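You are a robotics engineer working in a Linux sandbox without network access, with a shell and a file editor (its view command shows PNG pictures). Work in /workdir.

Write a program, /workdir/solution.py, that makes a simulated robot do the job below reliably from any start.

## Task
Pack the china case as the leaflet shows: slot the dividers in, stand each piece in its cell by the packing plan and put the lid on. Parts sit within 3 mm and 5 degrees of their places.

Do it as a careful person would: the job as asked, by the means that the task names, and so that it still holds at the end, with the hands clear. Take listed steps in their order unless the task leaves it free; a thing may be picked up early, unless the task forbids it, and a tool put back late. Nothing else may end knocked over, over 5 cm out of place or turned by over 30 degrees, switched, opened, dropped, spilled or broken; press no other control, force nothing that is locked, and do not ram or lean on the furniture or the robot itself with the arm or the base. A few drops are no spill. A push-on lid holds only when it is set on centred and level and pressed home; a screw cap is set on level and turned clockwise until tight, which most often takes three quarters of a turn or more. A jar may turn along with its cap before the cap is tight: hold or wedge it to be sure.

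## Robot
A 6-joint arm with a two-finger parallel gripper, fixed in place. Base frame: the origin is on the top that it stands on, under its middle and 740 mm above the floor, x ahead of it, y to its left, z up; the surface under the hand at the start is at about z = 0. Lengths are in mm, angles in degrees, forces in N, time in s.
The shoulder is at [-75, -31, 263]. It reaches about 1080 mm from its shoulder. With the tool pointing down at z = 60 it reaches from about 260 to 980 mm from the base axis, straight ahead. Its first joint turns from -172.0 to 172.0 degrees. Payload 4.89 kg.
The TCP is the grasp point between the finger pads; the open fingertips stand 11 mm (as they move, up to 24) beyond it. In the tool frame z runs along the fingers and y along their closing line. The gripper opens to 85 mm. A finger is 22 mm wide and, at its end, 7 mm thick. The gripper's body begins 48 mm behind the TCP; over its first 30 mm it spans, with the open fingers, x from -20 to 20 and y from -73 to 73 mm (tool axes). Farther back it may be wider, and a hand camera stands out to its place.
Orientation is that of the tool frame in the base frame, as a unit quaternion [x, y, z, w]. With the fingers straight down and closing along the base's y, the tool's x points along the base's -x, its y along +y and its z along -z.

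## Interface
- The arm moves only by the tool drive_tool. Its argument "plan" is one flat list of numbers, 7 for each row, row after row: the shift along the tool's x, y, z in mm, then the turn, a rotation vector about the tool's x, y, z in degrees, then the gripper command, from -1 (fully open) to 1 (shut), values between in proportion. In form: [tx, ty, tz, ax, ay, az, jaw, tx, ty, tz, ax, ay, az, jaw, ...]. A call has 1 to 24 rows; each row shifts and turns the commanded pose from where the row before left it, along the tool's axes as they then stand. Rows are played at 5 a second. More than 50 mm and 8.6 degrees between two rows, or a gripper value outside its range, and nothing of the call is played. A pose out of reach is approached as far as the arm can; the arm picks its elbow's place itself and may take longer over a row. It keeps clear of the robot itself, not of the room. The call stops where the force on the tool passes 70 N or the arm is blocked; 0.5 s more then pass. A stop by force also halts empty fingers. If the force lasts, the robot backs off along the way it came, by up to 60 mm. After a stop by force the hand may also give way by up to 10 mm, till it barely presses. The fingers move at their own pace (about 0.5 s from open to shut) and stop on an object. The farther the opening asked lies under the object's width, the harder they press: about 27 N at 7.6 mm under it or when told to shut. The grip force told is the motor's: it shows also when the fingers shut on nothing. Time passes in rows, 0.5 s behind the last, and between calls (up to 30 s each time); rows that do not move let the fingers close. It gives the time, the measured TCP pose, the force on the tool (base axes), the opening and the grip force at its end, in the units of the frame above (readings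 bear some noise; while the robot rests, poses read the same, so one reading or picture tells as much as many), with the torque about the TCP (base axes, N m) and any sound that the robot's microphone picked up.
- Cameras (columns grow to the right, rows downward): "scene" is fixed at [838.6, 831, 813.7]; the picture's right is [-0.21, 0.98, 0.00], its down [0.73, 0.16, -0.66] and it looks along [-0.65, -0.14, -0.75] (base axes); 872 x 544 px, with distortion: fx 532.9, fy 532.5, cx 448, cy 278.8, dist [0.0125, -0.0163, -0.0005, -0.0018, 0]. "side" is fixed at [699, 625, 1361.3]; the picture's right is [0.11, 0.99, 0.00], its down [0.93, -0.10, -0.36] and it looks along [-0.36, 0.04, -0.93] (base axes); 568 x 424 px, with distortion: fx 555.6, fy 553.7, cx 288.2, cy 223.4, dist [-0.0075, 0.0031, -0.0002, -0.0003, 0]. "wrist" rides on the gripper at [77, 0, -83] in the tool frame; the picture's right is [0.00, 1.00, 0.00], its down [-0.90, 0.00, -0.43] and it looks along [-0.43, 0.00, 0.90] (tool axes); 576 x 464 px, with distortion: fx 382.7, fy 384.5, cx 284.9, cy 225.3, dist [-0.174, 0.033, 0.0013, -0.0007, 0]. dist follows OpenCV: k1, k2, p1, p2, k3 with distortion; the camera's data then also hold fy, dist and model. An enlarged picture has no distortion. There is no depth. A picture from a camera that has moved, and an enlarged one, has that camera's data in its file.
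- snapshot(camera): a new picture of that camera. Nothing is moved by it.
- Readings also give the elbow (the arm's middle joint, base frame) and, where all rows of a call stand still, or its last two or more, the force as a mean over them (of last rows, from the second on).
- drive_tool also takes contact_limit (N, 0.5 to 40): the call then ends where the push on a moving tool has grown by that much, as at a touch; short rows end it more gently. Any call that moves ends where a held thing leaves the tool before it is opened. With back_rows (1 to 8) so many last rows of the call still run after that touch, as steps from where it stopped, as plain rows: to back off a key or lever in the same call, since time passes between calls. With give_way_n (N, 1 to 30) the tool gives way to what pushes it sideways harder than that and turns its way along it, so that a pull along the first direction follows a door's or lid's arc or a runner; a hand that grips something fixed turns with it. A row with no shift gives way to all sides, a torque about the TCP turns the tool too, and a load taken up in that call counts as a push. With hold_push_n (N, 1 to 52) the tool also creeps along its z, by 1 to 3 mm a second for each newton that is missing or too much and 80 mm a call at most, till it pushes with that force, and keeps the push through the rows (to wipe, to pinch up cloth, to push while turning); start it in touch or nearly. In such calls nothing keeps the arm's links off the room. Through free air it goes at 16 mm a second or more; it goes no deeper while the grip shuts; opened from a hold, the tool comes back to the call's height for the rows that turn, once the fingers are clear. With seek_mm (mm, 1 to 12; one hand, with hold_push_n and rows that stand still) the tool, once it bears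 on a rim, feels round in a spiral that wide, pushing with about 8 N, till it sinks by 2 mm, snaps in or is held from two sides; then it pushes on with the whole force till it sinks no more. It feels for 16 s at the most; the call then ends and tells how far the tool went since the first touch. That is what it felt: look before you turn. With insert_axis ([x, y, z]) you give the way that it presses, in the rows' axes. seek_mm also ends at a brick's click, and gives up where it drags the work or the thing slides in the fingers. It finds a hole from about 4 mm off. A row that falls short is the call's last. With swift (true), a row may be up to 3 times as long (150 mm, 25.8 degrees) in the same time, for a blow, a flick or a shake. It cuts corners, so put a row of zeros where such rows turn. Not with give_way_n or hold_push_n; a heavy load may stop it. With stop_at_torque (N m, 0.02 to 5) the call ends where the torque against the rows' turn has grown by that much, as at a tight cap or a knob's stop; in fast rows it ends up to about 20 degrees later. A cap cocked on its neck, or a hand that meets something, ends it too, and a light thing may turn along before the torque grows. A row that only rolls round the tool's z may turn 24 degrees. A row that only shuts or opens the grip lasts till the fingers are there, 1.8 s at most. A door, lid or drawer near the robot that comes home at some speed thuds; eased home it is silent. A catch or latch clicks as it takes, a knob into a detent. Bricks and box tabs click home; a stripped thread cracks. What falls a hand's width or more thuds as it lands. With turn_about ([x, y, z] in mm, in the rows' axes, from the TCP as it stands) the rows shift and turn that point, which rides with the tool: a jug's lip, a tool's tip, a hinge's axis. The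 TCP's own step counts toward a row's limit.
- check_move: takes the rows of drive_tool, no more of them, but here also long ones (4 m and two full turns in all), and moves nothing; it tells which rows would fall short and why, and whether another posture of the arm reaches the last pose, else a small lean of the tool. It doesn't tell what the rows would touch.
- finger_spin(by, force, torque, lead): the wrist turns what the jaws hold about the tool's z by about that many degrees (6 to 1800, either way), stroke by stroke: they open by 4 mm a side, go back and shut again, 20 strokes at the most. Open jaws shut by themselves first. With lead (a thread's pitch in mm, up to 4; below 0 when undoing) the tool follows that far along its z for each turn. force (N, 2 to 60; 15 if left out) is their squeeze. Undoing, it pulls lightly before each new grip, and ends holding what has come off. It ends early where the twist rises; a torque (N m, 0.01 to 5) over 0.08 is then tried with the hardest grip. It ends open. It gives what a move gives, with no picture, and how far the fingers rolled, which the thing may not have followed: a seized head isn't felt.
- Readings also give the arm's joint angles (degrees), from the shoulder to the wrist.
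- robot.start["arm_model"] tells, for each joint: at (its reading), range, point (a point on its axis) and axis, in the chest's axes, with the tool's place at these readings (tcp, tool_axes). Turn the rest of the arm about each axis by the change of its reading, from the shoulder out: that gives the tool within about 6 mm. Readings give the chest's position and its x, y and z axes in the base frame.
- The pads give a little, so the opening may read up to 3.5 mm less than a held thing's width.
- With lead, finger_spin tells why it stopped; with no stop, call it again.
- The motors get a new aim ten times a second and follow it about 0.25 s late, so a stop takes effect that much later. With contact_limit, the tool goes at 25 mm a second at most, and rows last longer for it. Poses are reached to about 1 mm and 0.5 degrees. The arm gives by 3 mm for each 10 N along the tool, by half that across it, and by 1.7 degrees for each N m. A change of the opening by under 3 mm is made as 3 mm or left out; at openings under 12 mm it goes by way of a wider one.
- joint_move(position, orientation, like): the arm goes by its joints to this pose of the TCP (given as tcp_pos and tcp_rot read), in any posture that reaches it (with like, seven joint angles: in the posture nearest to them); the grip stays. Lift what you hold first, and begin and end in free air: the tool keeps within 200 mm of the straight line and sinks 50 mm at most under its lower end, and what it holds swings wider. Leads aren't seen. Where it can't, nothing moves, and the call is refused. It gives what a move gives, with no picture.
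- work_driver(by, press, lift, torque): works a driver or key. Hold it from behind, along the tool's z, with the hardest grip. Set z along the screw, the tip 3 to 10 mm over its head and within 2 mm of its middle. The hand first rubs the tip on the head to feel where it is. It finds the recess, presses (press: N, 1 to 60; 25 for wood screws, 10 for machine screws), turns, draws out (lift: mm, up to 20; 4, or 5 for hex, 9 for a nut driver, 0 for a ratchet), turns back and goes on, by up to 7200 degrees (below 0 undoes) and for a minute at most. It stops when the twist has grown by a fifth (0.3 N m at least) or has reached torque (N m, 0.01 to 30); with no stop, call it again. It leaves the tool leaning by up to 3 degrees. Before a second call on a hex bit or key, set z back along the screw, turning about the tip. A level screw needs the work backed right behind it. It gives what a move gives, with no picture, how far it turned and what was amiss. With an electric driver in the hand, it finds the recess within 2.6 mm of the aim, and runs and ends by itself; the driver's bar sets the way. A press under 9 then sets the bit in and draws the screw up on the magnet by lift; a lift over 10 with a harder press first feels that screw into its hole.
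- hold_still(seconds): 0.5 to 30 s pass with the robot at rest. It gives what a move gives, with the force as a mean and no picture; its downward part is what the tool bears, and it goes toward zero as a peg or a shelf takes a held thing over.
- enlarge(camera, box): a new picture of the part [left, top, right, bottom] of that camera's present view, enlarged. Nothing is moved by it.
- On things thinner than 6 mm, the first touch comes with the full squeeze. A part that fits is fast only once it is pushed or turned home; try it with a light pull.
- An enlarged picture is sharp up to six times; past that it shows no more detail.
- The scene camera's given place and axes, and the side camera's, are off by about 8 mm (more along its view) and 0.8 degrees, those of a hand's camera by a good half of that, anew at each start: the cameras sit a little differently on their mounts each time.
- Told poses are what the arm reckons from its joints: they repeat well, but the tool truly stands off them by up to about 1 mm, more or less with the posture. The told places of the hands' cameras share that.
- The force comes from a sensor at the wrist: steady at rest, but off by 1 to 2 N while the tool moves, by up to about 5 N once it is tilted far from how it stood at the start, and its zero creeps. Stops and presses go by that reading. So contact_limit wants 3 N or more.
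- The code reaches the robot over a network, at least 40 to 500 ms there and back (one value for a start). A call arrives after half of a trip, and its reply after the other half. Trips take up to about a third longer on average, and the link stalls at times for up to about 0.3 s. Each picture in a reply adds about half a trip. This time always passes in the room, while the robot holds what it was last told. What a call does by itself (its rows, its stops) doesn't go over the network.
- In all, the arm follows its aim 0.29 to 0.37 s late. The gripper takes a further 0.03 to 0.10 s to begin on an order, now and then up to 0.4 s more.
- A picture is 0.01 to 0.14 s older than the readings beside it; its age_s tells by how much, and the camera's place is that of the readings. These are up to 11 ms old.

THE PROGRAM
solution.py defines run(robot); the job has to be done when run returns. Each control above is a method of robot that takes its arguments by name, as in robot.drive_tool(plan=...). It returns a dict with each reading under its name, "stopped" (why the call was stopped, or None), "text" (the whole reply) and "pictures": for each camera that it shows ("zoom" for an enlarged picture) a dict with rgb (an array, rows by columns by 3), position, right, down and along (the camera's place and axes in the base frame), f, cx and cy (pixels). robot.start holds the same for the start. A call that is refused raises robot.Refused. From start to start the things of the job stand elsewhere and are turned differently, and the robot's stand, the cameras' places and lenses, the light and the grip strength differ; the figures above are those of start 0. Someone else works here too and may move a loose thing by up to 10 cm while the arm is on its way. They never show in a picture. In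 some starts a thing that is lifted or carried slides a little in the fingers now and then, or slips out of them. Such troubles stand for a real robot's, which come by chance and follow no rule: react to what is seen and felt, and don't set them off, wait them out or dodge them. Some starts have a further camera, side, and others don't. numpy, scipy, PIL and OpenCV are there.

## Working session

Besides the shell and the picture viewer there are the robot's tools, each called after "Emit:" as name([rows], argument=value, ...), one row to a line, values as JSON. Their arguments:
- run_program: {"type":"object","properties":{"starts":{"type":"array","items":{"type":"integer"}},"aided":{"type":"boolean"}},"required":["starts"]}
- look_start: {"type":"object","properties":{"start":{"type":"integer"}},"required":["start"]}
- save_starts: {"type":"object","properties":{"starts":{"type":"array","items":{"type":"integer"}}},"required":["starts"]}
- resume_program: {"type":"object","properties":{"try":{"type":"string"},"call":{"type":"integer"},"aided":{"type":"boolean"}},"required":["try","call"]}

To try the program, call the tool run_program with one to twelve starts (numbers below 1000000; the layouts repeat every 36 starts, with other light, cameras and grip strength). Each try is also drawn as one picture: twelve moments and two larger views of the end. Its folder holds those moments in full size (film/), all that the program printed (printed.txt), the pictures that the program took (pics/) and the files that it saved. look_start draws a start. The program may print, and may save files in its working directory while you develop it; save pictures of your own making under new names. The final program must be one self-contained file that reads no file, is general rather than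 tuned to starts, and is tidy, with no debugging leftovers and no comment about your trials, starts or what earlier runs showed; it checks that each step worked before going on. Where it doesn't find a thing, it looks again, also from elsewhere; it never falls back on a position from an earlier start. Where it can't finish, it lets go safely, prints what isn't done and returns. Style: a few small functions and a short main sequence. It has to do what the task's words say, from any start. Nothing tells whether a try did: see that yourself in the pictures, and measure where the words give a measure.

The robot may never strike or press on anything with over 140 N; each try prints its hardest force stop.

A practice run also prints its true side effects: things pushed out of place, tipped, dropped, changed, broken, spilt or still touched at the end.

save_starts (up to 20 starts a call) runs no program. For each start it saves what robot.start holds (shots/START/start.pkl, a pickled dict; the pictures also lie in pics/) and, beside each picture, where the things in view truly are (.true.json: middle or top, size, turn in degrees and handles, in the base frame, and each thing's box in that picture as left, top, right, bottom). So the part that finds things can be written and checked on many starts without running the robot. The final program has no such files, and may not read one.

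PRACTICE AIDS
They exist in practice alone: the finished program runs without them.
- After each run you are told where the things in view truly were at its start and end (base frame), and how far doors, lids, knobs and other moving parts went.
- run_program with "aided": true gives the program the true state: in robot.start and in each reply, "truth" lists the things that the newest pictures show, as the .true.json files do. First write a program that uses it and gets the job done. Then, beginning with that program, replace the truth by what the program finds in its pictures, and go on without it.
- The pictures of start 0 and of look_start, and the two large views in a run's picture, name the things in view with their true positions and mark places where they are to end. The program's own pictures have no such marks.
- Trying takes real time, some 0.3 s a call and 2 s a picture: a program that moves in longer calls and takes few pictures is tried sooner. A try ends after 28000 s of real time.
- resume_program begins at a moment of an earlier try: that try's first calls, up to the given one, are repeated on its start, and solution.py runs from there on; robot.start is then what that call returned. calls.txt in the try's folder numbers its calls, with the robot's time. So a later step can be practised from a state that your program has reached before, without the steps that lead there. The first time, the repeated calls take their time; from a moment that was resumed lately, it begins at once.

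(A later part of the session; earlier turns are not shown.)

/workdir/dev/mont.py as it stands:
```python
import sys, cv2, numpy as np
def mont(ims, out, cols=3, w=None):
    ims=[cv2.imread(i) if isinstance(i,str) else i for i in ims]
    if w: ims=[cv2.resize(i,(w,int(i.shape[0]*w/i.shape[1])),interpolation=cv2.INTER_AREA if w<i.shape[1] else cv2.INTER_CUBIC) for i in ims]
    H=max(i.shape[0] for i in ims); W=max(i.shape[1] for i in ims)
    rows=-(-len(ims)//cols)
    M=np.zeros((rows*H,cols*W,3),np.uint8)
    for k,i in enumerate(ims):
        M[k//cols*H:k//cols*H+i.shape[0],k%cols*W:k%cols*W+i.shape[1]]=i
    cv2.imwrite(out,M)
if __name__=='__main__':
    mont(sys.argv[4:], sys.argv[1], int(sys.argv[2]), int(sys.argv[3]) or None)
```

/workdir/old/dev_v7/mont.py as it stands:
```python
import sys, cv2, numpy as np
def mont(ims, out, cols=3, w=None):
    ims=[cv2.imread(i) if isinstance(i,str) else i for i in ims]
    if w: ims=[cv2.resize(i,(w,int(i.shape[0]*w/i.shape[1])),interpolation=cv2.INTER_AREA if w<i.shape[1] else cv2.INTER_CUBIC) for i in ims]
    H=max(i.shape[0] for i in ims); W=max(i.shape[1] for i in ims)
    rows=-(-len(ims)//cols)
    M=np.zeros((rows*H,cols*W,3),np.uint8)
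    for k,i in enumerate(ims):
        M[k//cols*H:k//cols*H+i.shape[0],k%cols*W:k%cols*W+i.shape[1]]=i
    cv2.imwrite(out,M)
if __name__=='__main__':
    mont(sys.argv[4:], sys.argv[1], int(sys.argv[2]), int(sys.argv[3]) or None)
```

```bash
cd /workdir && cat dev/s4_bench.py dev/s5_hands.py
```

```text
# ---------------------------------------------------------------- the table

class Bench:
    """What is known of the things on the table, and the ways of the hand among them."""

    def __init__(self, robot):
        self.arm = Arm(robot)
        self.poses, self.plan = {}, []
        self.loose, self.racked = [], []  # the pieces that stand about; the dividers in the rack
        self.fitted, self.packed = set(), set()  # the dividers and lid that are in place; the cells that are filled
        self.held = None  # the item in the fingers and the stance at which it was taken
        self.setbacks, self.blocked = 0, []  # in the present step; the stances short of which the hand met something
        self.cameras = [camera for camera in ('scene', 'side') if camera in robot.start['pictures']]
        eye, along = (np.array(robot.start['pictures']['scene'][key]) for key in ('position', 'along'))
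        self.middle = (eye - along * eye[2] / along[2]) * [1, 1, 0]
        self.left_at = self.middle  # where the hand last let go

    @property
    def case(self):
        return self.poses[CASE.name]

    def cell_floor(self, cell):
        return place(self.case, [*cell, FLOOR])

    def racked_faces(self):
        return [place(pose, lattice(np.linspace(-.51, .51, 24) * np.ptp(item.bottom[:, 0]), (-3, 3), (16, 32, 48)))
                for item, _, pose in self.racked]

    def obstacles(self):
        points = [place(self.poses[thing.name], thing.bulk) for thing in (CASE, LID, RACK, PLAN, LEAFLET)
                  if thing.name in self.poses and not (thing is LID and self.held and self.held[0] is COVER)]
        feet = [sighting.foot for sighting in self.loose] + [self.cell_floor(cell) for cell in self.packed]
        pieces = [rings((22, 62), (22, 40), (22, 20), count=20) + foot for foot in feet]
        return cKDTree(np.vstack([STAND, *points, *pieces, *self.racked_faces()]))

    def room(self, stances, opening, obstacles):
        """The least gap between hand, wrist or load and the obstacles, or between the hand's body and the table."""
        balls = hand(opening)
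        if self.held:
            item, taken = self.held
            load = (item.bottom - item.pinch) @ attitude(taken._replace(heading=0)) + [0, 0, PAD]
            balls = np.vstack([np.c_[load, np.full(len(load), 3)], balls])
        middles = np.array([np.vstack([s.position + balls[:, :3] @ attitude(s).T, posture(s)[3]]) for s in stances])
        radii = np.r_[balls[:, 3], 50, 50, 50]
        return min((obstacles.query(middles)[0] - radii).min(), (middles[..., 2] - radii)[:, radii > 10].min() - 5)

    def reaches(self, stance):
        """Whether the arm gets there, and a little nearer to its shoulder too."""
        inward = (SHOULDER_AT - stance.position) * [1, 1, 0] / apart(stance.position, SHOULDER_AT)
        return self.arm.can_pass(route(self.arm.stance, stance._replace(position=stance.position + 8 * inward), TRAVEL, 620))

    def choose(self, stances, opening, wanted=12):
        """The first stance that is in reach and leaves the hand and its last joint the room wanted, else the roomiest."""
        def room(stance):
            return min(self.room(descent(stance), opening, obstacles), ROLL - 1 - abs(posture(stance)[1]))

        obstacles = self.obstacles()
        stances = (s for s in stances if in_reach(s) and in_reach(at_height(s, max(TRAVEL, s.position[2]))))
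        stance = next(filter(self.reaches, roomy(stances, room, wanted, -8)), None)
        require(stance, 'the hand cannot get there')
        return stance

    def go(self, stance):
        """Travel there, as low and as straight as the things on the way and the robot's body allow."""
        arm, obstacles, opening = self.arm, self.obstacles(), self.arm.reading['opening']
        ends = [at_height(s, max(s.position[2], TRAVEL)) for s in (arm.stance, stance)]
        least = min(self.room(ends, opening, obstacles), 0) - 6
        ways = (route(arm.stance, stance, height, radius) for radius in (0, 450, 620) for height in (TRAVEL, 220, 275, ABOVE_ALL))
        ways = roomy(ways, lambda way: self.room(along(way[1:5], 20), opening, obstacles), 10, least)
        corners = next(filter(arm.can_pass, ways), None)
        require(corners, 'the arm finds no way')
        for last, corner in zip(corners, corners[1:]):
            if np.linalg.norm(corner.position - last.position) + turn_between(corner, last) > 2:
                arrived = arm.move(corner) or not arm.reading['stopped'] and arm.move(corner)
                require(arrived, 'the arm was stopped on its way, or lost its load')

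    def look_at(self, spot, height, heading):
        """A view from above, facing along heading or the opposite way as nearly as can be."""
        heading += 180 * (abs(wrap(heading - self.arm.stance.heading)) > 90)
        turns = (0, 180, 30, -30, 150, -150, 60, -60, 90, -90)
        self.go(self.choose((Stance(place((*spot[:2], heading + turn), [-short, 0, height]), heading + turn)
                             for short in (0, 50, 100, 150, 220, 300) for turn in turns), 85))
        return self.arm.look()

    def tour(self):
        """Views of the whole table from the hand, beginning near it and keeping in front of the cards."""
        bearing = np.degrees(np.arctan2(self.middle[1], self.middle[0] - SHOULDER_AT[0]))
        stops = [Stance(place((*SHOULDER_AT[:2], bearing + turn), [out, 0, ABOVE_ALL]), bearing + turn + facing)
                 for turn in (-33, -11, 11, 33) for out, facing in ((480, 0), (790, 0), (420, 140))]
        hub, obstacles = Stance(self.middle + [0, 0, ABOVE_ALL], bearing), self.obstacles()
        stops = [stop for stop in stops if self.room(line(hub, stop, 20), 85, obstacles) > 20 and self.reaches(stop)]
        self.arm.set_opening(85)
        while stops:
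            stops.sort(key=lambda stop: -apart(stop.position, self.arm.position))
            self.go(stops.pop())
            yield self.arm.look()

    def all_views(self):
        return chain(map(self.arm.look, self.cameras), self.tour())

    def cleared(self, view, thing):
        """The view; for a fallen thing, without the robot and all that is known to stand."""
        if thing.bulk is None:
            view.hide(np.vstack([STAND, STAND * [1, 1, 0]]))
            for part in OPEN_HAND:
                view.hide(self.arm.position + part @ self.arm.axes.T)
            for other, solid in SOLIDS:
                if other.name in self.poses and not (other is RACK and thing.edge is YELLOWER):  # a divider shows on it
                    view.hide(place(self.poses[other.name], solid))
            for faces in self.racked_faces():
                view.hide(faces)
            for seen in self.loose:
                view.hide(rings((23, 0), (23, 64)) + seen.foot)
        return view

    def glimpse(self, view, thing):
        """How well a thing's colours fit the view, and roughly where."""
        yaws = range(0, 180 if thing is CASE or thing is LID else 360, 5)
        return search(self.cleared(view, thing), thing, self.middle, 620, yaws)

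    def guesses(self, thing):
        """Where it was or was lost; then the likeliest places in one view after the other."""
        if thing.name in self.poses:
            yield self.poses[thing.name]
        elif thing.bulk is None:
            yield np.array([*self.left_at[:2], self.arm.stance.heading - 90])
        for view in self.all_views():
            likely = []
            while len(likely) < 3:
                score, pose = self.glimpse(view, thing)
                note('guess', thing.name, round(score, 2), pose.round())
                if score < (.55 if likely else .4):
                    break
                likely.append(pose)
                view.hide(place(pose, np.vstack(thing.parts)))
            yield from likely

    def inspect(self, thing, guess, height):
        """A close view of a thing near guess, and its pose; None if that isn't it or the hand can't get there."""
        for _ in range(2):
            try:
                view = self.look_at(guess, height, guess[2] + 90)
            except Setback:
                return None
            if thing.bulk is None:
                self.note_pieces(view)
                require(all(FALLEN[seen.kind][0] is not thing for seen in self.loose), 'a piece was overlooked')
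            pose, sure = pin_down(self.cleared(view, thing), thing, guess)
            if apart(pose, guess) < 25:
                break
            guess = pose
        return (view, pose) if sure else None

    def find(self, thing, height=220):
        """Go and look at a thing: where it was, else where the fixed cameras or a tour show it."""
        self.arm.set_opening(85)
        for view, pose in filter(None, (self.inspect(thing, guess, height) for guess in self.guesses(thing))):
            if thing is CASE and CASE.name in self.poses:  # the label stays on its side
                pose[2] = self.case[2] + wrap(pose[2] - self.case[2], 180)
            self.poses[thing.name] = pose
            return view
        raise Setback(f'the {thing.name} is not to be seen')

    def find_fallen(self, thing):
        """A close view of a thing that has fallen on the table, and its pose."""
        return self.find(thing, TRAVEL), self.poses.pop(thing.name)

    def find_flat(self, thing):
        """The pose of a fallen divider. It takes two views to tell whether it is propped up, and how."""
        on_top = (spot_on_top([self.look_at(box, 220, box[2] + turn) for turn in (90, 0)], thing, box)
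                  for box in (self.poses[LID.name], self.case))
        pose = next((pose for pose in on_top if pose is not None), None)
        if pose is None:
            view, pose = self.find_fallen(thing)
            pose = refine([view, self.look_at(pose, TRAVEL, pose[2])], thing, pose)[0]
        note('propped', pose.round(1))
        beyond_doubt = (abs(pose[3:]) > (4, 6, 2)) & (pose[3] > 4)
        pose[3:] = (pose[3:] - (2, 0, 0)) * beyond_doubt  # blurred, it seems a little nearer than it is
        return pose

    def note_pieces(self, view):
        """Add the pieces that this view shows standing on the table, or in a cell that isn't packed yet."""
        for seen in spot_pieces(view, self.middle, 620):
            if within(self.case, seen.foot, 130, 75):
                if any(apart(seen.foot, self.cell_floor(cell)) < 28 for cell in self.packed):
                    continue
                seen = next(iter(spot_pieces(view, seen.foot + [0, 0, FLOOR], 40)), seen)
            if len(lookalikes(view, seen.kind, seen.foot)) == 1:
                self.loose = distinct(self.loose + [seen])

    def claim_piece(self, kind):
        """Where a loose piece of this kind stands, or None; it is struck off the list."""
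        views = self.tour()
        while not any(seen.kind == kind for seen in self.loose):
            view = next(views, None)
            if view is None:
                return None
            self.note_pieces(view)
        return self.loose.pop([seen.kind for seen in self.loose].index(kind)).foot

    def bare_spots(self):
        """Places where the table is bare, those at an easy distance from the shoulder first."""
        view, grid = self.arm.look('scene'), ground(self.middle, 400, 10)
        bare = cv2.blur(view.sample(view.masks['table'], grid), (11, 11))
        spots = grid[::3, ::3][bare[::3, ::3] > .97]
        spots = spots[self.obstacles().query(spots + [0, 0, 30])[0] > 55]
        return sorted(spots, key=lambda spot: abs(apart(spot, SHOULDER_AT) - 600) + apart(spot, self.middle) / 2)


# ---------------------------------------------------------------- handling

TILTS = (0, -10, -20, 10, -30, 20, -38, 30, -45)
TURNS = np.array(sorted(range(-180, 180, 10), key=abs))
UP = np.array([0, 0, 1])


def grips(item, foot, headings):
    """Stances at which an upright item can be taken; the hand tilts only for want of reach or room."""
    return (grip_stance(place((*foot[:2], heading), item.pinch + [0, 0, foot[2]]), heading, tilt)
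            for tilt in TILTS for heading in headings)


def approach(bench, stances, opening):
    """Open the fingers and bring them over the first stance that will do."""
    stance = bench.choose((s for s in stances if not any(alike(s, blocked) for blocked in bench.blocked)), opening, 3)
    note('approach', stance.position.round(), np.round(stance[1:]))
    bench.arm.set_opening(opening)
    bench.go(lifted(stance, 50))
    return stance


def take(bench, item, stance, lift=None, side=UP):
    """Come round an item from that side, grip it and lift it."""
    arm = bench.arm
    arm.move(stance._replace(position=stance.position + 45 * side))
    unloaded = np.array(arm.reading['ft_force'])
    arm.feel_down(stance)
    if (arm.position - stance.position) @ side > 2.5:
        bench.blocked.append(stance)
        raise Setback(f'something is in the way at the {item.name}')
    if arm.reading['stopped'] or (arm.reading['ft_force'] - unloaded) @ side > 3.5:  # the fingers reach out as they shut
        note('WARN touching', item.name)
        arm.move(stance._replace(position=arm.position + 2 * side))
    least = item.width - 12 if item.pinch[2] < TIP else 0  # shut, the fingers would reach into what it lies on
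    require(arm.grip(least) and -4.5 < arm.reading['opening'] - item.width < 1.7, f'the fingers missed the {item.name}')
    bench.held = item, stance
    note('gripped', item.name)
    require(arm.move(lifted(stance, lift or TRAVEL - stance.position[2]), step=20), f'the {item.name} slipped out of the fingers')


def take_piece(bench, kind, foot):
    """Take a standing piece, after a last look from close by."""
    arm, item = bench.arm, KINDS[kind].item
    stance = approach(bench, grips(item, foot, arm.stance.heading + TURNS), item.width + (11 if foot[2] else 16))
    view = arm.look()
    found = [seen.foot for seen in spot_pieces(view, foot, 45, 1.25)
             if kind in lookalikes(view, seen.kind, seen.foot) and apart(seen.foot, foot) < 20]
    require(found, f'the {item.name} is no longer there')
    take(bench, item, grip_stance(found[0] + item.pinch, *stance[1:]))


def carry(bench, spot, turns):
    """Bring the held item to the case and look how it lies in the fingers. Gives the stance that seats it at spot."""
    arm, (item, taken) = bench.arm, bench.held

    def seat(heading, slid=np.zeros(4)):
        pinch = item.pinch - spin('y', -slid[3]) @ slid[:3] + [0, 0, spot[2]]
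        return grip_stance(place((*place(bench.case, spot)[:2], heading), pinch), heading, taken.tilt + slid[3])

    headings = sorted(bench.case[2] + np.array(turns), key=lambda heading: abs(wrap(heading - taken.heading)))
    heading = bench.choose((at_height(seat(h), TRAVEL) for h in headings if abs(posture(seat(h))[1]) < 155), item.width).heading
    lens = attitude(Stance(None, 0, taken.tilt)) @ [77, 0, -83]
    ahead = lens[0] + (TRAVEL + lens[2] - RIM) * np.tan(np.radians(25 + taken.tilt))
    aside = PITCH / 2 * (-1) ** bench.setbacks  # no slot is in line with the item, and a new try has a new background
    bench.go(bench.choose((Stance(place((*bench.case[:2], heading), [-ahead * part, aside, TRAVEL + up]), heading, taken.tilt)
                           for part in (1, .6, 0) for up in (0, 50)), item.width))
    view = arm.look()
    require(item is COVER or stands_still(view, bench.case), 'the case has moved')
    level = arm.axes @ attitude(Stance(None, 0, taken.tilt)).T
    slid, met = in_fingers(view, item, arm.position + PAD * arm.axes[:, 2], level)
    note('slid', item.name, slid.round(1), round(met, 2), taken.tilt)
    require(item.end or met > .55, f'the {item.name} does not sit right in the fingers')
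    bench.go(at_height(seat(heading, slid), TRAVEL))
    return seat(heading, slid)


def insert(bench, seat, depth, spare):
    """Lower the held item into a snug seat this deep, feeling for the way in if it lands on the rim."""
    arm, over = bench.arm, lifted(seat, depth + 12)
    if arm.feel_down(over) > 2.5:
        return False
    arm.settle(over)
    left = arm.feel_down(lifted(seat, -2), step=2, force=3) - 2
    for size in (1, 1.6, 2.4):
        if left < spare or arm.reading['opening'] < 1.5:
            break
        arm.wiggle(size, seat)
        left = arm.feel_down(at_height(arm.stance, seat.position[2] - 2), step=2, force=3) - 2
        note('wiggled', size, round(left, 1))
    note('seated', round(left, 1))
    return left < spare


def let_go(bench, spread=10):
    arm = bench.arm
    arm.set_opening(arm.reading['opening'] + spread)
    bench.held, bench.left_at = None, arm.position
    if arm.position[2] < TRAVEL:
        arm.move(at_height(arm.stance, TRAVEL), step=20)


def set_down(bench, seat):
    """Lower the held item until it stands at seat, and leave it there."""
    arm, name = bench.arm, bench.held[0].name
    if arm.position[2] > seat.position[2] + 10:
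        require(arm.feel_down(lifted(seat, 7)) < 2.5, f'something is in the way of the {name}')
    arm.feel_down(lifted(seat, -7), step=1.5, force=3)
    note('placed', round(arm.position[2] - seat.position[2], 1))
    require(arm.reading['stopped'], f'the {name} finds no floor')
    let_go(bench)


def press(bench, point, heading):
    """Press on a point with the shut fingers. Gives how much too high it stays."""
    arm, aim = bench.arm, Stance(point + [0, 0, TIP], heading)
    arm.set_opening(0)
    aim = bench.choose((aim, aim._replace(heading=heading + 180)), 0, -5)
    bench.go(lifted(aim, 45))
    arm.feel_down(lifted(aim, 6), force=8)
    left = arm.feel_down(lifted(aim, -4), step=1, force=10) - 4
    arm.move(at_height(aim, TRAVEL), step=20)
    note('pressed', round(left, 1))
    return left


def put_back(bench):
    """Return what is still held to where it was taken, and open the hand."""
    arm = bench.arm
    if bench.held and arm.grip():
        item, taken = bench.held
        arm.move(at_height(arm.stance, TRAVEL), step=10)
        bench.go(at_height(taken, TRAVEL))
        if item is LONG or item is SHORT:
            insert(bench, taken, 12, 3)
        arm.feel_down(lifted(taken, -3), step=3, force=6)
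    let_go(bench, 14)
    arm.set_opening(85)


# ---------------------------------------------------------------- what has fallen

RIGHTING = ((0, -50), (0, -43), (180, 35), (0, -58), (180, 24))  # turn and tilt of grips that can stand a piece up
OVERHANG, LEAN = 44, 63


def lying_grips(item, pose, choices):
    return [grip_stance(place(pose, item.pinch), pose[2] + turn, *angles) for turn, *angles in choices]


def put_down(bench, seats):
    """Leave the held piece at the first of these seats that has room. Gives that spot."""
    seats = (s for s in seats if all(apart(s.position, blocked.position) > 60 for blocked in bench.blocked))
    seat = bench.choose(seats, bench.held[0].width + 10, 16)
    bench.blocked.append(seat)  # unless it works
    bench.go(at_height(seat, TRAVEL))
    set_down(bench, seat)
    bench.blocked.pop()
    return (seat.position + PAD * attitude(seat)[:, 2]) * [1, 1, 0]


def make_room(bench, pose):
    """Set aside the pieces that stand too close to a fallen thing. True if there were any."""
    near = [seen for seen in bench.loose if apart(seen.foot, pose) < 88 and not seen.foot[2]]
    for seen in near:
        spots = [spot for spot in bench.bare_spots() if apart(spot, pose) > 130]
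        bench.loose = [other for other in bench.loose if other is not seen]
        take_piece(bench, seen.kind, seen.foot)
        item, taken = bench.held
        seats = (grip_stance(spot + item.pinch, taken.heading + turn, taken.tilt) for spot in spots for turn in TURNS)
        bench.loose.append(seen._replace(foot=put_down(bench, seats)))
    return bool(near)


def take_fallen(bench, kind, pose):
    """Take a fallen piece near its top or, if it lies too close to something for that, by its middle or its ends."""
    def merit(way):
        item, stances = way
        rooms = [bench.room(descent(s), item.width + 14, obstacles) for s in stances if in_reach(s)]
        return min(max(rooms, default=-99), 3) - 9 * sum(alike(s, blocked) for s in stances for blocked in bench.blocked)

    def slants(*turns):
        return [(turn, tilt, lean) for lean in (0, 12, -12) for tilt in (*TILTS, 38) for turn in turns]

    by_top, (_, height), obstacles = FALLEN[kind][1], KINDS[kind].circles[0], bench.obstacles()
    by_middle = by_top._replace(pinch=np.array([6, 0, 21]), width=42.5)
    by_ends = [by_top._replace(pinch=np.array([0, off, 21]), width=height + 2) for off in (10, -10)]
    item, stances = max((by_top, lying_grips(by_top, pose, (*RIGHTING, *slants(0, 180)))),
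                        (by_middle, lying_grips(by_middle, pose, slants(0, 180))),
                        *((item, lying_grips(item, pose, slants(90, -90))) for item in by_ends), key=merit)
    take(bench, item, approach(bench, stances, item.width + 14))


def stand_up(bench, kind):
    """Stand a fallen piece on a bare spot and give that spot. One that lies badly is first laid down better."""
    thing, by_top = FALLEN[kind]
    for _ in range(4):
        pose = bench.find_fallen(thing)[1]
        if make_room(bench, pose):
            bench.left_at = pose
            continue
        spots = bench.bare_spots()
        take_fallen(bench, kind, pose)
        (item, grip), obstacles = bench.held, bench.obstacles()
        turn, headings = round(grip.heading - pose[2]), grip.heading + TURNS
        if (turn, grip.tilt) in RIGHTING and not grip.lean:
            tilt = grip.tilt + (SLOPE - 90 if turn else 90 - SLOPE)
            return put_down(bench, (grip_stance(spot + [0, 0, 61], heading, tilt) for spot in spots for heading in headings))
        handy = ((*spot[:2], heading) for spot in spots for heading in headings
                 for later in lying_grips(by_top, (*spot[:2], heading), RIGHTING[:1])
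                 if abs(posture(later)[1]) < 140 and in_reach(later) and bench.room(descent(later), 60, obstacles) > 12)
        put_down(bench, (lying_grips(item, laid, [(turn, *grip[2:])])[0] for laid in handy))
    raise Setback(f'the {by_top.name} cannot be stood up')


def rests_on_lid(lid, length):
    """Poses of a flat divider that juts out over the lid's side, each with a grip on the faces of that end."""
    for turn, half, offset in ((90, 67, 85), (270, 67, 85), (0, 123, 42), (180, 123, 42)):
        for aside in (offset, -offset):
            for lean in (LEAN, -LEAN):
                frame = lid + [0, 0, turn]
                pinch = place(frame, [13 - OVERHANG - half, aside - 3 * np.sign(lean), 61])
                middle = place(frame, [length / 2 - OVERHANG - half, aside, 0])
                yield (*middle[:2], frame[2] + 180 * (lean > 0), 42, 0, 0), grip_stance(pinch, frame[2], 0, lean)


def edge_grip(pose, flat, facing):
    """The grip across a fallen divider's long edges, square to it; the hand faces its way (1) or the other (-1)."""
    roll, pitch = np.multiply(pose[4:], facing)
    return grip_stance(place(pose, flat.pinch * [facing, 1, 1]), pose[2] + 180 * (facing < 0), -pitch, roll)


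def rack_again(bench, item, row):
    """Stand a fallen divider in the rack. It is laid on the lid first, so that a finger gets under its end."""
    arm, length, (thing, flat) = bench.arm, np.ptp(item.bottom[:, 0]), FALLEN[item.name]
    bench.find(LID)
    pose = bench.find_flat(thing)
    ways = [(flat._replace(pinch=flat.pinch + [off, 0, 0]), facing)
            for off in (0, 20, -20, 40, -40, 65, -65, 95, -95) if abs(off) < length / 2 - 12 for facing in (1, -1)]
    stances = [edge_grip(pose, *way) for way in ways]
    rack, edges = bench.poses[RACK.name], approach(bench, stances, flat.width + 11)
    flat, facing = next(way for way, stance in zip(ways, stances) if stance is edges)
    rests = [(edge_grip(rest, flat, facing), faces) for rest, faces in rests_on_lid(bench.poses[LID.name], length)]
    chosen = bench.choose((faces for rest, faces in rests if in_reach(rest)), 52, 6)
    rest = next(rest for rest, faces in rests if faces is chosen)
    take(bench, flat, edges)
    bench.go(at_height(rest, TRAVEL))
    set_down(bench, rest)
    back, by_its_end = -attitude(chosen)[:, 2], item._replace(pinch=np.array([13 - length / 2, 0, 45]))
    seat = bench.choose((grip_stance(place((*place(rack, [along, row, 0])[:2], heading), by_its_end.pinch), heading)
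                         for along in (0, length / 2 - 120, 120 - length / 2) for heading in (rack[2], rack[2] + 180)), 18, 3)
    arm.set_opening(52)
    bench.go(chosen._replace(position=chosen.position + 45 * back))
    take(bench, by_its_end, chosen, side=back)
    bench.held = by_its_end, seat
    bench.go(at_height(seat, TRAVEL))
    insert(bench, seat, 16, 6)
    let_go(bench)
```

```bash
cd /workdir && cat dev/lg.sh dev/x_case.py; dev/lg.sh 048 5101 100 420 170 | head -90
```

```text
#!/bin/bash
# lg.sh RUN START from to
awk -v a=$3 -v b=$4 '/^[0-9]/{n=$1} n>=a && n<=b' /workdir/runs/$1_start$2/log.txt | grep -v '^# go' | sed 's/insert_=\[[^]]*\]//; s/stopped in row/STOP/; s/: the force on the tool changed by*//; s/ T \[[^]]*\]//; s/  */ /g' | cut -c1-${5:-150}
# practice: let a divider fall over the case; SURVEY only takes pictures of it and ends
import os
STEPS[:] = STEPS[:6]
_carry, DROPPED, ONLY_LOOK = carry, [], False
class Done(BaseException): pass
def carry(bench, spot, turns):
    rng = STATE.setdefault('rng', np.random.default_rng(int(bench.arm.robot.start['pictures']['scene']['rgb'].sum())))
    which = STATE.setdefault('which', rng.choice([0, 0, 0, 1, 1, 2, 3]))
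    seat = _carry(bench, spot, turns)
    if len(bench.fitted) == which and not DROPPED:
        DROPPED.append(1); arm = bench.arm
        off = rng.uniform(-1, 1, 3) * [60, 40, 25]
        bench.go(Stance(place(bench.case, [off[0], off[1], TRAVEL]), arm.stance.heading + off[2], arm.stance.tilt + rng.uniform(-8, 8), rng.uniform(-4, 4)))
        arm.set_opening(12); note('DROP', which)
        if ONLY_LOOK:
            bench.held = None; arm.set_opening(85)
            for turn, h in ((90, 220), (0, 220), (90, 170), (0, 170)):
                note('drop view'); bench.look_at(bench.case, h, bench.case[2] + turn)
            raise Done
        raise Setback('TEST drop')
    return seat
_run2 = _run
def _run(robot):
    try: _run2(robot)
    except Done: pass
102 t120 r1 [ 627.5 -232.4 169.7] h-45.4 F [0.2, 0.2, -0.4] o 85.0 
103 t123 r13 [ 616.4 -221.6 220.6] h-135.2 F [-0.6, -0.1, -0.1] o 85.0 
104 pic wrist 
# pin case [2. 2. 2.] [ 616.5 -221.2 314.7]
105 t124 r1 [ 616.5 -221.7 220.6] h-135.1 F [-0.5, 0.2, -0.2] o 85.0 
108 t127 r10 [459.9 70.7 219.8] h-133.7 F [0.1, 0.3, 0.3] o 85.0 
109 pic wrist 
# pin rack [2.05 2.05 2.05] [459.2 68.4 316.4]
# approach [402. 77. 48.] [316. 0. 0.]
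111 t129 r1 [460.1 70. 219.8] h-133.7 F [0.0, 0.2, 0.0] o 28.3 
113 t133 r13 [402.2 76.8 169.7] h-43.4 F [0.2, 0.0, -0.2] o 28.3 
114 t134 r2 [401.4 76.3 98.3] h-43.5 F [0.0, -0.2, 0.3] o 28.3 
115 t135 r1 [402. 77.2 93.5] h-43.5 F [0.1, 0.5, 0.0] o 28.3 
116 t138 r10 contact=4 [401.8 76.8 48.4] h-43.5 F [0.1, 0.5, 0.3] o 28.3 
117 t139 r1 [401.6 76.9 48.6] h-43.5 F [-0.2, 0.1, 0.2] o 3.8 | short divider [-26. 0.3 -22.6] yaw -0 tilt 0
# gripped short divider
118 t141 r7 [401.6 76.1 169.8] h-43.6 F [-0.2, 0.1, -0.8] o 3.8 | short divider [-26.5 0.9 -22.8] yaw -0 tilt 0
122 t145 r12 [ 584.7 -214.5 170.1] h44.7 F [0.1, 0.4, -0.5] o 3.8 | short divider [-26.3 -0. -22.1] yaw 0 tilt 0
123 pic wrist | short divider [-25.6 0.7 -23.1] yaw 0 tilt 0
# still [-0.1 0.13 0.06] [0.9]
# slid short divider [-0.8 0. -0. -0. ] 0.78 0
125 t146 r2 [ 595.9 -161.7 169.8] h44.6 F [-0.2, 0.4, -0.2] o 3.8 | short divider [-25.6 -0.5 -22.8] yaw 0 tilt 0
127 t148 r4 [ 637.5 -219.6 170.4] h20.2 F [-0.3, 0.6, -0.3] o 3.8 | short divider [-24.6 1.2 -24.4] yaw -0 tilt 3
128 t149 r1 [ 637.5 -219.2 170.7] h20.3 F [-0.3, 0.5, 0.6] o 11.9 
# DROP 1
# SETBACK TEST drop
129 t151 r1 [ 637.5 -219.2 170.7] h20.3 F [-0.1, 0.3, 0.1] o 0.0 
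130 t152 r1 [ 637.5 -219.2 170.6] h20.3 F [-0.1, 0.5, 0.4] o 14.0 
131 t153 r1 [ 637.5 -219.3 170.6] h20.3 F [-0.2, 0.8, 0.5] o 85.0 
134 t155 r4 [ 637.7 -218.7 280.2] h20.1 F [-0.1, 0.0, -0.2] o 85.0 
135 pic wrist 
136 t157 r1 [ 637.7 -218.7 279.9] h20.1 F [-0.1, 0.3, 0.2] o 85.0 
139 t159 r4 [ 616. -221.6 219.8] h45.0 F [0.2, 0.3, 0.0] o 85.0 
140 pic wrist 
# pin case [1.97 1.97 1.97] [ 616.6 -221.2 314.7]
141 t160 r1 [ 616.2 -221.5 219.9] h44.9 F [0.2, 0.2, -0.1] o 85.0 
144 t164 r10 [460. 69.2 219.4] h46.3 F [0.3, -0.1, -0.1] o 85.0 
145 pic wrist 
# pin rack [2.27 2.27 2.27] [460.4 69.9 316.4]
# approach [479. 52. 48.] [316. 0. 0.]
147 t165 r1 [460.3 68.7 219.5] h46.3 F [0.3, 0.0, 0.2] o 28.0 
149 t169 r13 [479.1 51.5 170.3] h-43.9 F [-0.1, 0.1, -0.1] o 28.0 
150 t170 r3 [478.3 52.2 98.6] h-43.3 F [-0.2, 0.4, 0.6] o 28.0 
151 t172 r1 [479.5 51.4 92.2] h-43.3 F [0.2, 0.4, 0.1] o 28.0 
152 t174 r9 contact=4 [478.9 51.3 48.4] h-43.8 F [-0.3, 0.1, 0.7] o 28.0 
153 t175 r1 [478.9 51.3 48.6] h-43.8 F [0.1, 0.6, 0.4] o 3.8 | short divider [-26.6 0.4 -22.6] yaw -0 tilt 0
# gripped short divider
154 t178 r7 [478.3 51.4 169.3] h-43.8 F [-0.1, 0.5, -0.1] o 3.8 | short divider [-26.8 0.1 -22.3] yaw -0 tilt 0
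158 t181 r12 [ 624.4 -253.6 169.1] h44.9 F [-0.3, 0.7, -0.1] o 3.8 | short divider [-26. -0. -22.1] yaw 0 tilt 0
159 pic wrist | short divider [-26. -0. -22.1] yaw 0 tilt 0
# still [-0.01 0.03 0.05] [0.9]
# slid short divider [-0.5 0. -0. 0. ] 0.8 0
161 t183 r3 [ 596. -162.6 170.5] h44.8 F [0.3, 0.0, -0.1] o 3.8 | short divider [-26.4 0.3 -22.5] yaw 0 tilt 0
162 t187 r14 contact=4 [ 596. -162.6 104.1] h44.3 F [-0.1, 0.0, 0.0] o 3.8 | short divider [-26.4 0.1 -22.1] yaw -0 tilt 0
163 t188 r2 [ 596.3 -162.8 105.2] h45.0 F [0.1, 0.5, 0.1] o 3.8 | short divider [-25.8 0.1 -22.2] yaw -0 tilt 0
164 t189 r2 [ 596.3 -162.6 105.4] h44.4 F [-0.1, 0.5, -0.1] o 3.8 | short divider [-25.9 -0.3 -22.4] yaw -0 tilt 1
165 t195 r24 contact=3 [ 596.3 -162.8 59.9] h44.4 F [-0.1, 0.6, -0.3] o 3.8 | short divider [-25.8 -0.2 -22.9] yaw 1 tilt 0
166 t197 r5 contact=3 [ 596.3 -162.7 51.6] h44.9 F [-0.3, 0.3, 0.6] o 3.8 STOP 5 | short divider [-25.9 -0. -22.6] yaw 0 tilt 0
# seated 0.6
167 t198 r1 [ 596.3 -162.7 51.6] h44.9 F [0.0, 0.4, 0.4] o 14.0 
168 t200 r6 [ 595.7 -162.2 170. ] h44.9 F [0.0, 0.4, -0.1] o 14.0 
169 t201 r1 [ 595.7 -162.2 169.8] h44.9 F [0.0, 0.4, -0.1] o 0.0 
172 t202 r1 [ 588.6 -170.4 170.7] h44.4 F [0.1, 0.5, 0.3] o 0.0 
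173 t203 r2 [ 589. -169.8 118.6] h44.8 F [-0.3, 0.5, 0.2] o 0.0 
174 t206 r8 contact=8 [ 588.4 -170.5 79.7] h44.8 F [0.0, 0.4, 0.3] o 0.0 | short divider [-14.8 -0.1 -50.7] yaw 0 tilt 0
175 t209 r10 contact=10 [ 589.1 -171. 74.1] h44.8 F [0.0, 0.3, 1.1] o 0.0 STOP 10 | short divider [-14.9 0.7 -45.1] yaw 0 tilt 0
176 t211 r5 [ 587.6 -169.6 170. ] h44.3 F [0.3, 0.3, 0.0] o 0.0 
# pressed 0.1
177 t212 r1 [ 587.7 -169.4 169.9] h44.3 F [0.5, 0.4, -0.5] o 85.0 
180 t214 r3 [ 616.6 -221.4 219.7] h44.8 F [-0.1, 0.7, -0.1] o 85.0 
181 pic wrist 
# pin case [1.91 1.91 1.91] [ 616.9 -221.2 314.7]
182 t215 r1 [ 616.6 -221.1 219.6] h44.8 F [0.0, 0.3, -0.1] o 85.0 
185 t218 r10 [459.5 69.4 220.6] h46.3 F [0.0, 0.6, 0.3] o 85.0 
186 pic wrist 
# pin rack [2.26 2.26 2.26] [460.1 69.8 316.4]
# approach [507. -24. 48.] [316. 0. 0.]
188 t220 r1 [460. 69.2 220.7] h46.3 F [0.1, 0.6, 0.0] o 28.0 
190 t224 r13 [507.9 -24.6 169.5] h-43.4 F [0.1, 0.6, 0.3] o 28.0 
191 t225 r2 [506.7 -24.1 98.2] h-43.3 F [-0.1, 0.4, 0.3] o 28.0 
192 t226 r1 [506.8 -24.1 93.2] h-43.8 F [0.0, 0.1, 0.4] o 28.0 
193 t229 r10 contact=4 [507.6 -24.1 47.8] h-43.8 F [-0.4, 0.3, 0.4] o 28.0 
194 t230 r1 [507.5 -24.1 47.9] h-43.3 F [-0.3, 0.5, 0.6] o 3.8 | short divider [-26.6 -0.2 -21.9] yaw 0 tilt 0
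# gripped short divider
195 t232 r7 [507.5 -24.1 169.8] h-43.8 F [-0.2, 0.4, -0.3] o 3.8 | short divider [-25.9 0.3 -21.8] yaw -0 tilt 0
199 t236 r12 [ 585.2 -214.2 170.4] h44.7 F [0.4, 0.6, 0.0] o 3.8 | short divider [-25.5 0.1 -22.4] yaw 0 tilt 0
200 pic wrist | short divider [-25.5 0.1 -22.4] yaw 0 tilt 0
# still [-0.16 0.22 0.01] [0.89]
# slid short divider [-0.5 -0. -0. -0. ] 0.8 0
202 t238 r2 [ 635.3 -201.3 170.4] h44.6 F [-0.3, 0.1, -0.5] o 3.8 | short divider [-25.5 0.2 -22.4] yaw 0 tilt 0
```

```bash
cd /workdir && cat dev/show.py; grep -n -E '^# (SETBACK|DROP|propped|gripped|seated|pressed|guess|wiggled)|pic ' runs/048_start5101/log.txt | cut -c1-110 | sed -n '22,90p'; ls runs/048_start5101/pics | tr '\n' ' ' | cut -c1-1500
```

```text
import sys,pickle,glob; sys.path.insert(0,'/workdir/dev')
from mont import *
ims=[]
for a in sys.argv[3:]:
    if ':' in a:
        r,s=a.split(':'); P={p['n']:p for p in pickle.load(open(f'/workdir/runs/{r}_start{s}/log.pkl','rb'))['pics']}; continue
    n=min(P,key=lambda k:abs(k-int(a))); im=P[n]['pic']['rgb'][...,::-1].copy(); cv2.putText(im,f'{s}:{n}',(5,25),0,.9,(0,255,255),2); ims.append(im)
mont(ims,'/workdir/v/a.png',int(sys.argv[1]),int(sys.argv[2]))
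88:104 pic wrist 
92:109 pic wrist 
101:# gripped short divider
104:123 pic wrist | short divider [-25.6   0.7 -23.1] yaw 0 tilt 0
110:# DROP 1
111:# SETBACK TEST drop
116:135 pic wrist 
119:140 pic wrist 
123:145 pic wrist 
132:# gripped short divider
135:159 pic wrist | short divider [-26.   -0.  -22.1] yaw 0 tilt 0
144:# seated 0.6
153:# pressed 0.1
156:181 pic wrist 
160:186 pic wrist 
169:# gripped short divider
172:200 pic wrist | short divider [-25.5   0.1 -22.4] yaw 0 tilt 0
181:# seated 0.2
190:# pressed 0.2
193:222 pic wrist 
197:227 pic wrist 
201:232 pic wrist 
203:235 pic wrist 
205:239 pic wrist 
208:243 pic wrist 
210:247 pic wrist 
212:# propped [ 682.4 -249.3  308.8   31.6    4.7  -23.3]
220:# SETBACK something is in the way at the short divider
225:262 pic wrist 
228:267 pic wrist 
232:272 pic wrist 
236:277 pic wrist 
238:280 pic wrist 
240:284 pic wrist 
243:288 pic wrist 
245:292 pic wrist 
247:# propped [ 682.  -248.7  308.8   33.5    4.4  -23.2]
256:# SETBACK something is in the way at the short divider
261:308 pic wrist 
264:313 pic wrist 
268:318 pic wrist 
272:323 pic wrist 
274:326 pic wrist 
276:330 pic wrist 
279:334 pic wrist 
281:338 pic wrist 
285:343 pic wrist 
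288:347 pic wrist 
290:348 pic scene 
291:# guess fallen short divider 0.2 [537.  -1.  45.]
292:349 pic side 
293:# guess fallen short divider 0.3 [1113.   23.  310.]
296:364 pic wrist 
297:# guess fallen short divider 0.26 [1101.  131.   90.]
299:367 pic wrist 
300:# guess fallen short divider 0.26 [741. -61. 125.]
302:370 pic wrist 
303:# guess fallen short divider 0.23 [ 483. -787.  135.]
305:373 pic wrist 
306:# guess fallen short divider 0.34 [ 447. -805.  225.]
308:376 pic wrist 
309:# guess fallen short divider 0.17 [381. 161.  45.]
311:379 pic wrist 
312:# guess fallen short divider 0.19 [375. 155.  55.]
314:382 pic wrist 
315:# guess fallen short divider 0.38 [ 453. -793.  100.]
317:385 pic wrist 
318:# guess fallen short divider 0.18 [375. 155.  45.]
320:388 pic wrist 
000_scene.json 000_scene.png 000_side.json 000_side.png 000_wrist.json 000_wrist.png 002_zoom.json 002_zoom.png 003_zoom.json 003_zoom.png 009_zoom.json 009_zoom.png 015_zoom.json 015_zoom.png 020_zoom.json 020_zoom.png 024_zoom.json 024_zoom.png 029_zoom.json 029_zoom.png 033_zoom.json 033_zoom.png 038_zoom.json 038_zoom.png 044_zoom.json 044_zoom.png 048_zoom.json 048_zoom.png 055_zoom.json 055_zoom.png 059_zoom.json 059_zoom.png 065_zoom.json 065_zoom.png 066_zoom.json 066_zoom.png 072_zoom.json 072_zoom.png 078_zoom.json 078_zoom.png 095_zoom.json 095_zoom.png 123_zoom.json 123_zoom.png 128_zoom.json 128_zoom.png 144_zoom.json 144_zoom.png 157_zoom.json 157_zoom.png 163_zoom.json 163_zoom.png 168_zoom.json 168_zoom.png 184_zoom.json 184_zoom.png 209_zoom.json 209_zoom.png 214_zoom.json 214_zoom.png 230_zoom.json 230_zoom.png 254_zoom.json 254_zoom.png 259_zoom.json 259_zoom.png 264_zoom.json 264_zoom.png 267_zoom.json 267_zoom.png 272_zoom.json 272_zoom.png 276_zoom.json 276_zoom.png 280_zoom.json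 280_zoom.png 296_zoom.json 296_zoom.png 302_zoom.json 302_zoom.png 307_zoom.json 307_zoom.png 312_zoom.json 312_zoom.png 315_zoom.json 315_zoom.png 319_zoom.json 319_zoom.png 324_zoom.json 324_zoom.png 328_zoom.json 328_zoom.png 345_zoom.json 345_zoom.png 350_zoom.json 350_zoom.png 355_zoom.json 355_zoom.png 361_zoom.json 361_zoom.png 364_zoom.json 364_zoom.png 368_zoom.json 368_zoom.png 372_zoom.json 372_zoom.png 376_zoom.json 376_zoom.png 381_zoom.json 381_zoom.png 386_zoom.js
```

```bash
cd /workdir && grep -n -E '^# (SETBACK|DROP|propped|gripped|seated|pressed|guess|wiggled|slid)|pic wrist' runs/048_start5102/log.txt | cut -c1-110 | sed -n '12,90p'
```

```text
44:56 pic wrist 
51:63 pic wrist 
55:68 pic wrist 
64:# gripped long divider
66:# SETBACK the long divider slipped out of the fingers
72:85 pic wrist 
75:90 pic wrist 
79:95 pic wrist 
88:# gripped long divider
91:109 pic wrist | long divider [ 29.4  -0.2 -22.7] yaw 0 tilt 0
93:# slid long divider [-0.8  0.  -0.   0. ] 0.76 0
100:# seated 0.6
110:# pressed -0.2
114:133 pic wrist 
118:138 pic wrist 
127:# gripped short divider
130:152 pic wrist | short divider [-26.6  -0.1 -22.1] yaw -1 tilt 0
132:# slid short divider [-0.  0.  0. -0.] 0.9 0
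136:# DROP 1
137:# SETBACK TEST drop
143:165 pic wrist 
146:170 pic wrist 
150:175 pic wrist 
159:# gripped short divider
162:189 pic wrist | short divider [-26.2  -0.2 -21. ] yaw -0 tilt 0
164:# slid short divider [ 0.8 -0.   0.   0. ] 0.78 0
171:# seated -0.8
181:# pressed -0.3
184:212 pic wrist 
188:217 pic wrist 
197:# gripped short divider
200:231 pic wrist | short divider [-26.8  -0.5 -21.6] yaw 0 tilt 0
202:# slid short divider [-0.  0.  0. -0.] 0.87 0
205:# SETBACK the short divider does not go into its slots
213:# seated 0.1
219:250 pic wrist 
222:255 pic wrist 
226:260 pic wrist 
235:# gripped short divider
238:274 pic wrist | short divider [-26.7   0.1 -21.1] yaw 0 tilt 0
240:# slid short divider [ 0.3 -0.   0.   0. ] 0.84 0
248:# wiggled 1 41.6
251:# wiggled 1.6 41.6
254:# wiggled 2.4 41.3
255:# seated 41.3
256:# SETBACK the short divider does not go into its slots
264:# seated 0.4
270:302 pic wrist 
273:307 pic wrist 
277:312 pic wrist 
286:# gripped short divider
289:326 pic wrist | short divider [-26.4  -0.3 -25.2] yaw -0 tilt 4
291:# slid short divider [-0.5 -0.   0.  -0. ] 0.68 0
295:# SETBACK the short divider does not go into its slots
305:# wiggled 1 0.9
306:# seated 0.9
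312:348 pic wrist 
315:353 pic wrist 
319:358 pic wrist 
328:# gripped short divider
331:372 pic wrist | short divider [-27.2   0.2 -21.5] yaw -0 tilt 0
333:# slid short divider [-0.3 -0.   0.   0. ] 0.84 0
336:# SETBACK the short divider does not go into its slots
344:# seated -0.3
350:391 pic wrist 
353:396 pic wrist 
357:401 pic wrist 
366:# gripped short divider
369:415 pic wrist | short divider [-26.5  -0.3 -23.6] yaw -0 tilt 0
371:# slid short divider [ 0.5  0.  -0.   0. ] 0.9 0
379:# wiggled 1 42.8
382:# wiggled 1.6 41.9
385:# wiggled 2.4 41.8
386:# seated 41.8
387:# SETBACK the short divider does not go into its slots
395:# seated 1.4
401:443 pic wrist 
404:448 pic wrist 
408:453 pic wrist 
```

```bash
cd /workdir && python3 dev/show.py 4 400 048:5101 135 140 222 243 247 284 334 338 048:5102 165 212 250 302
```

```text
(no output)
```

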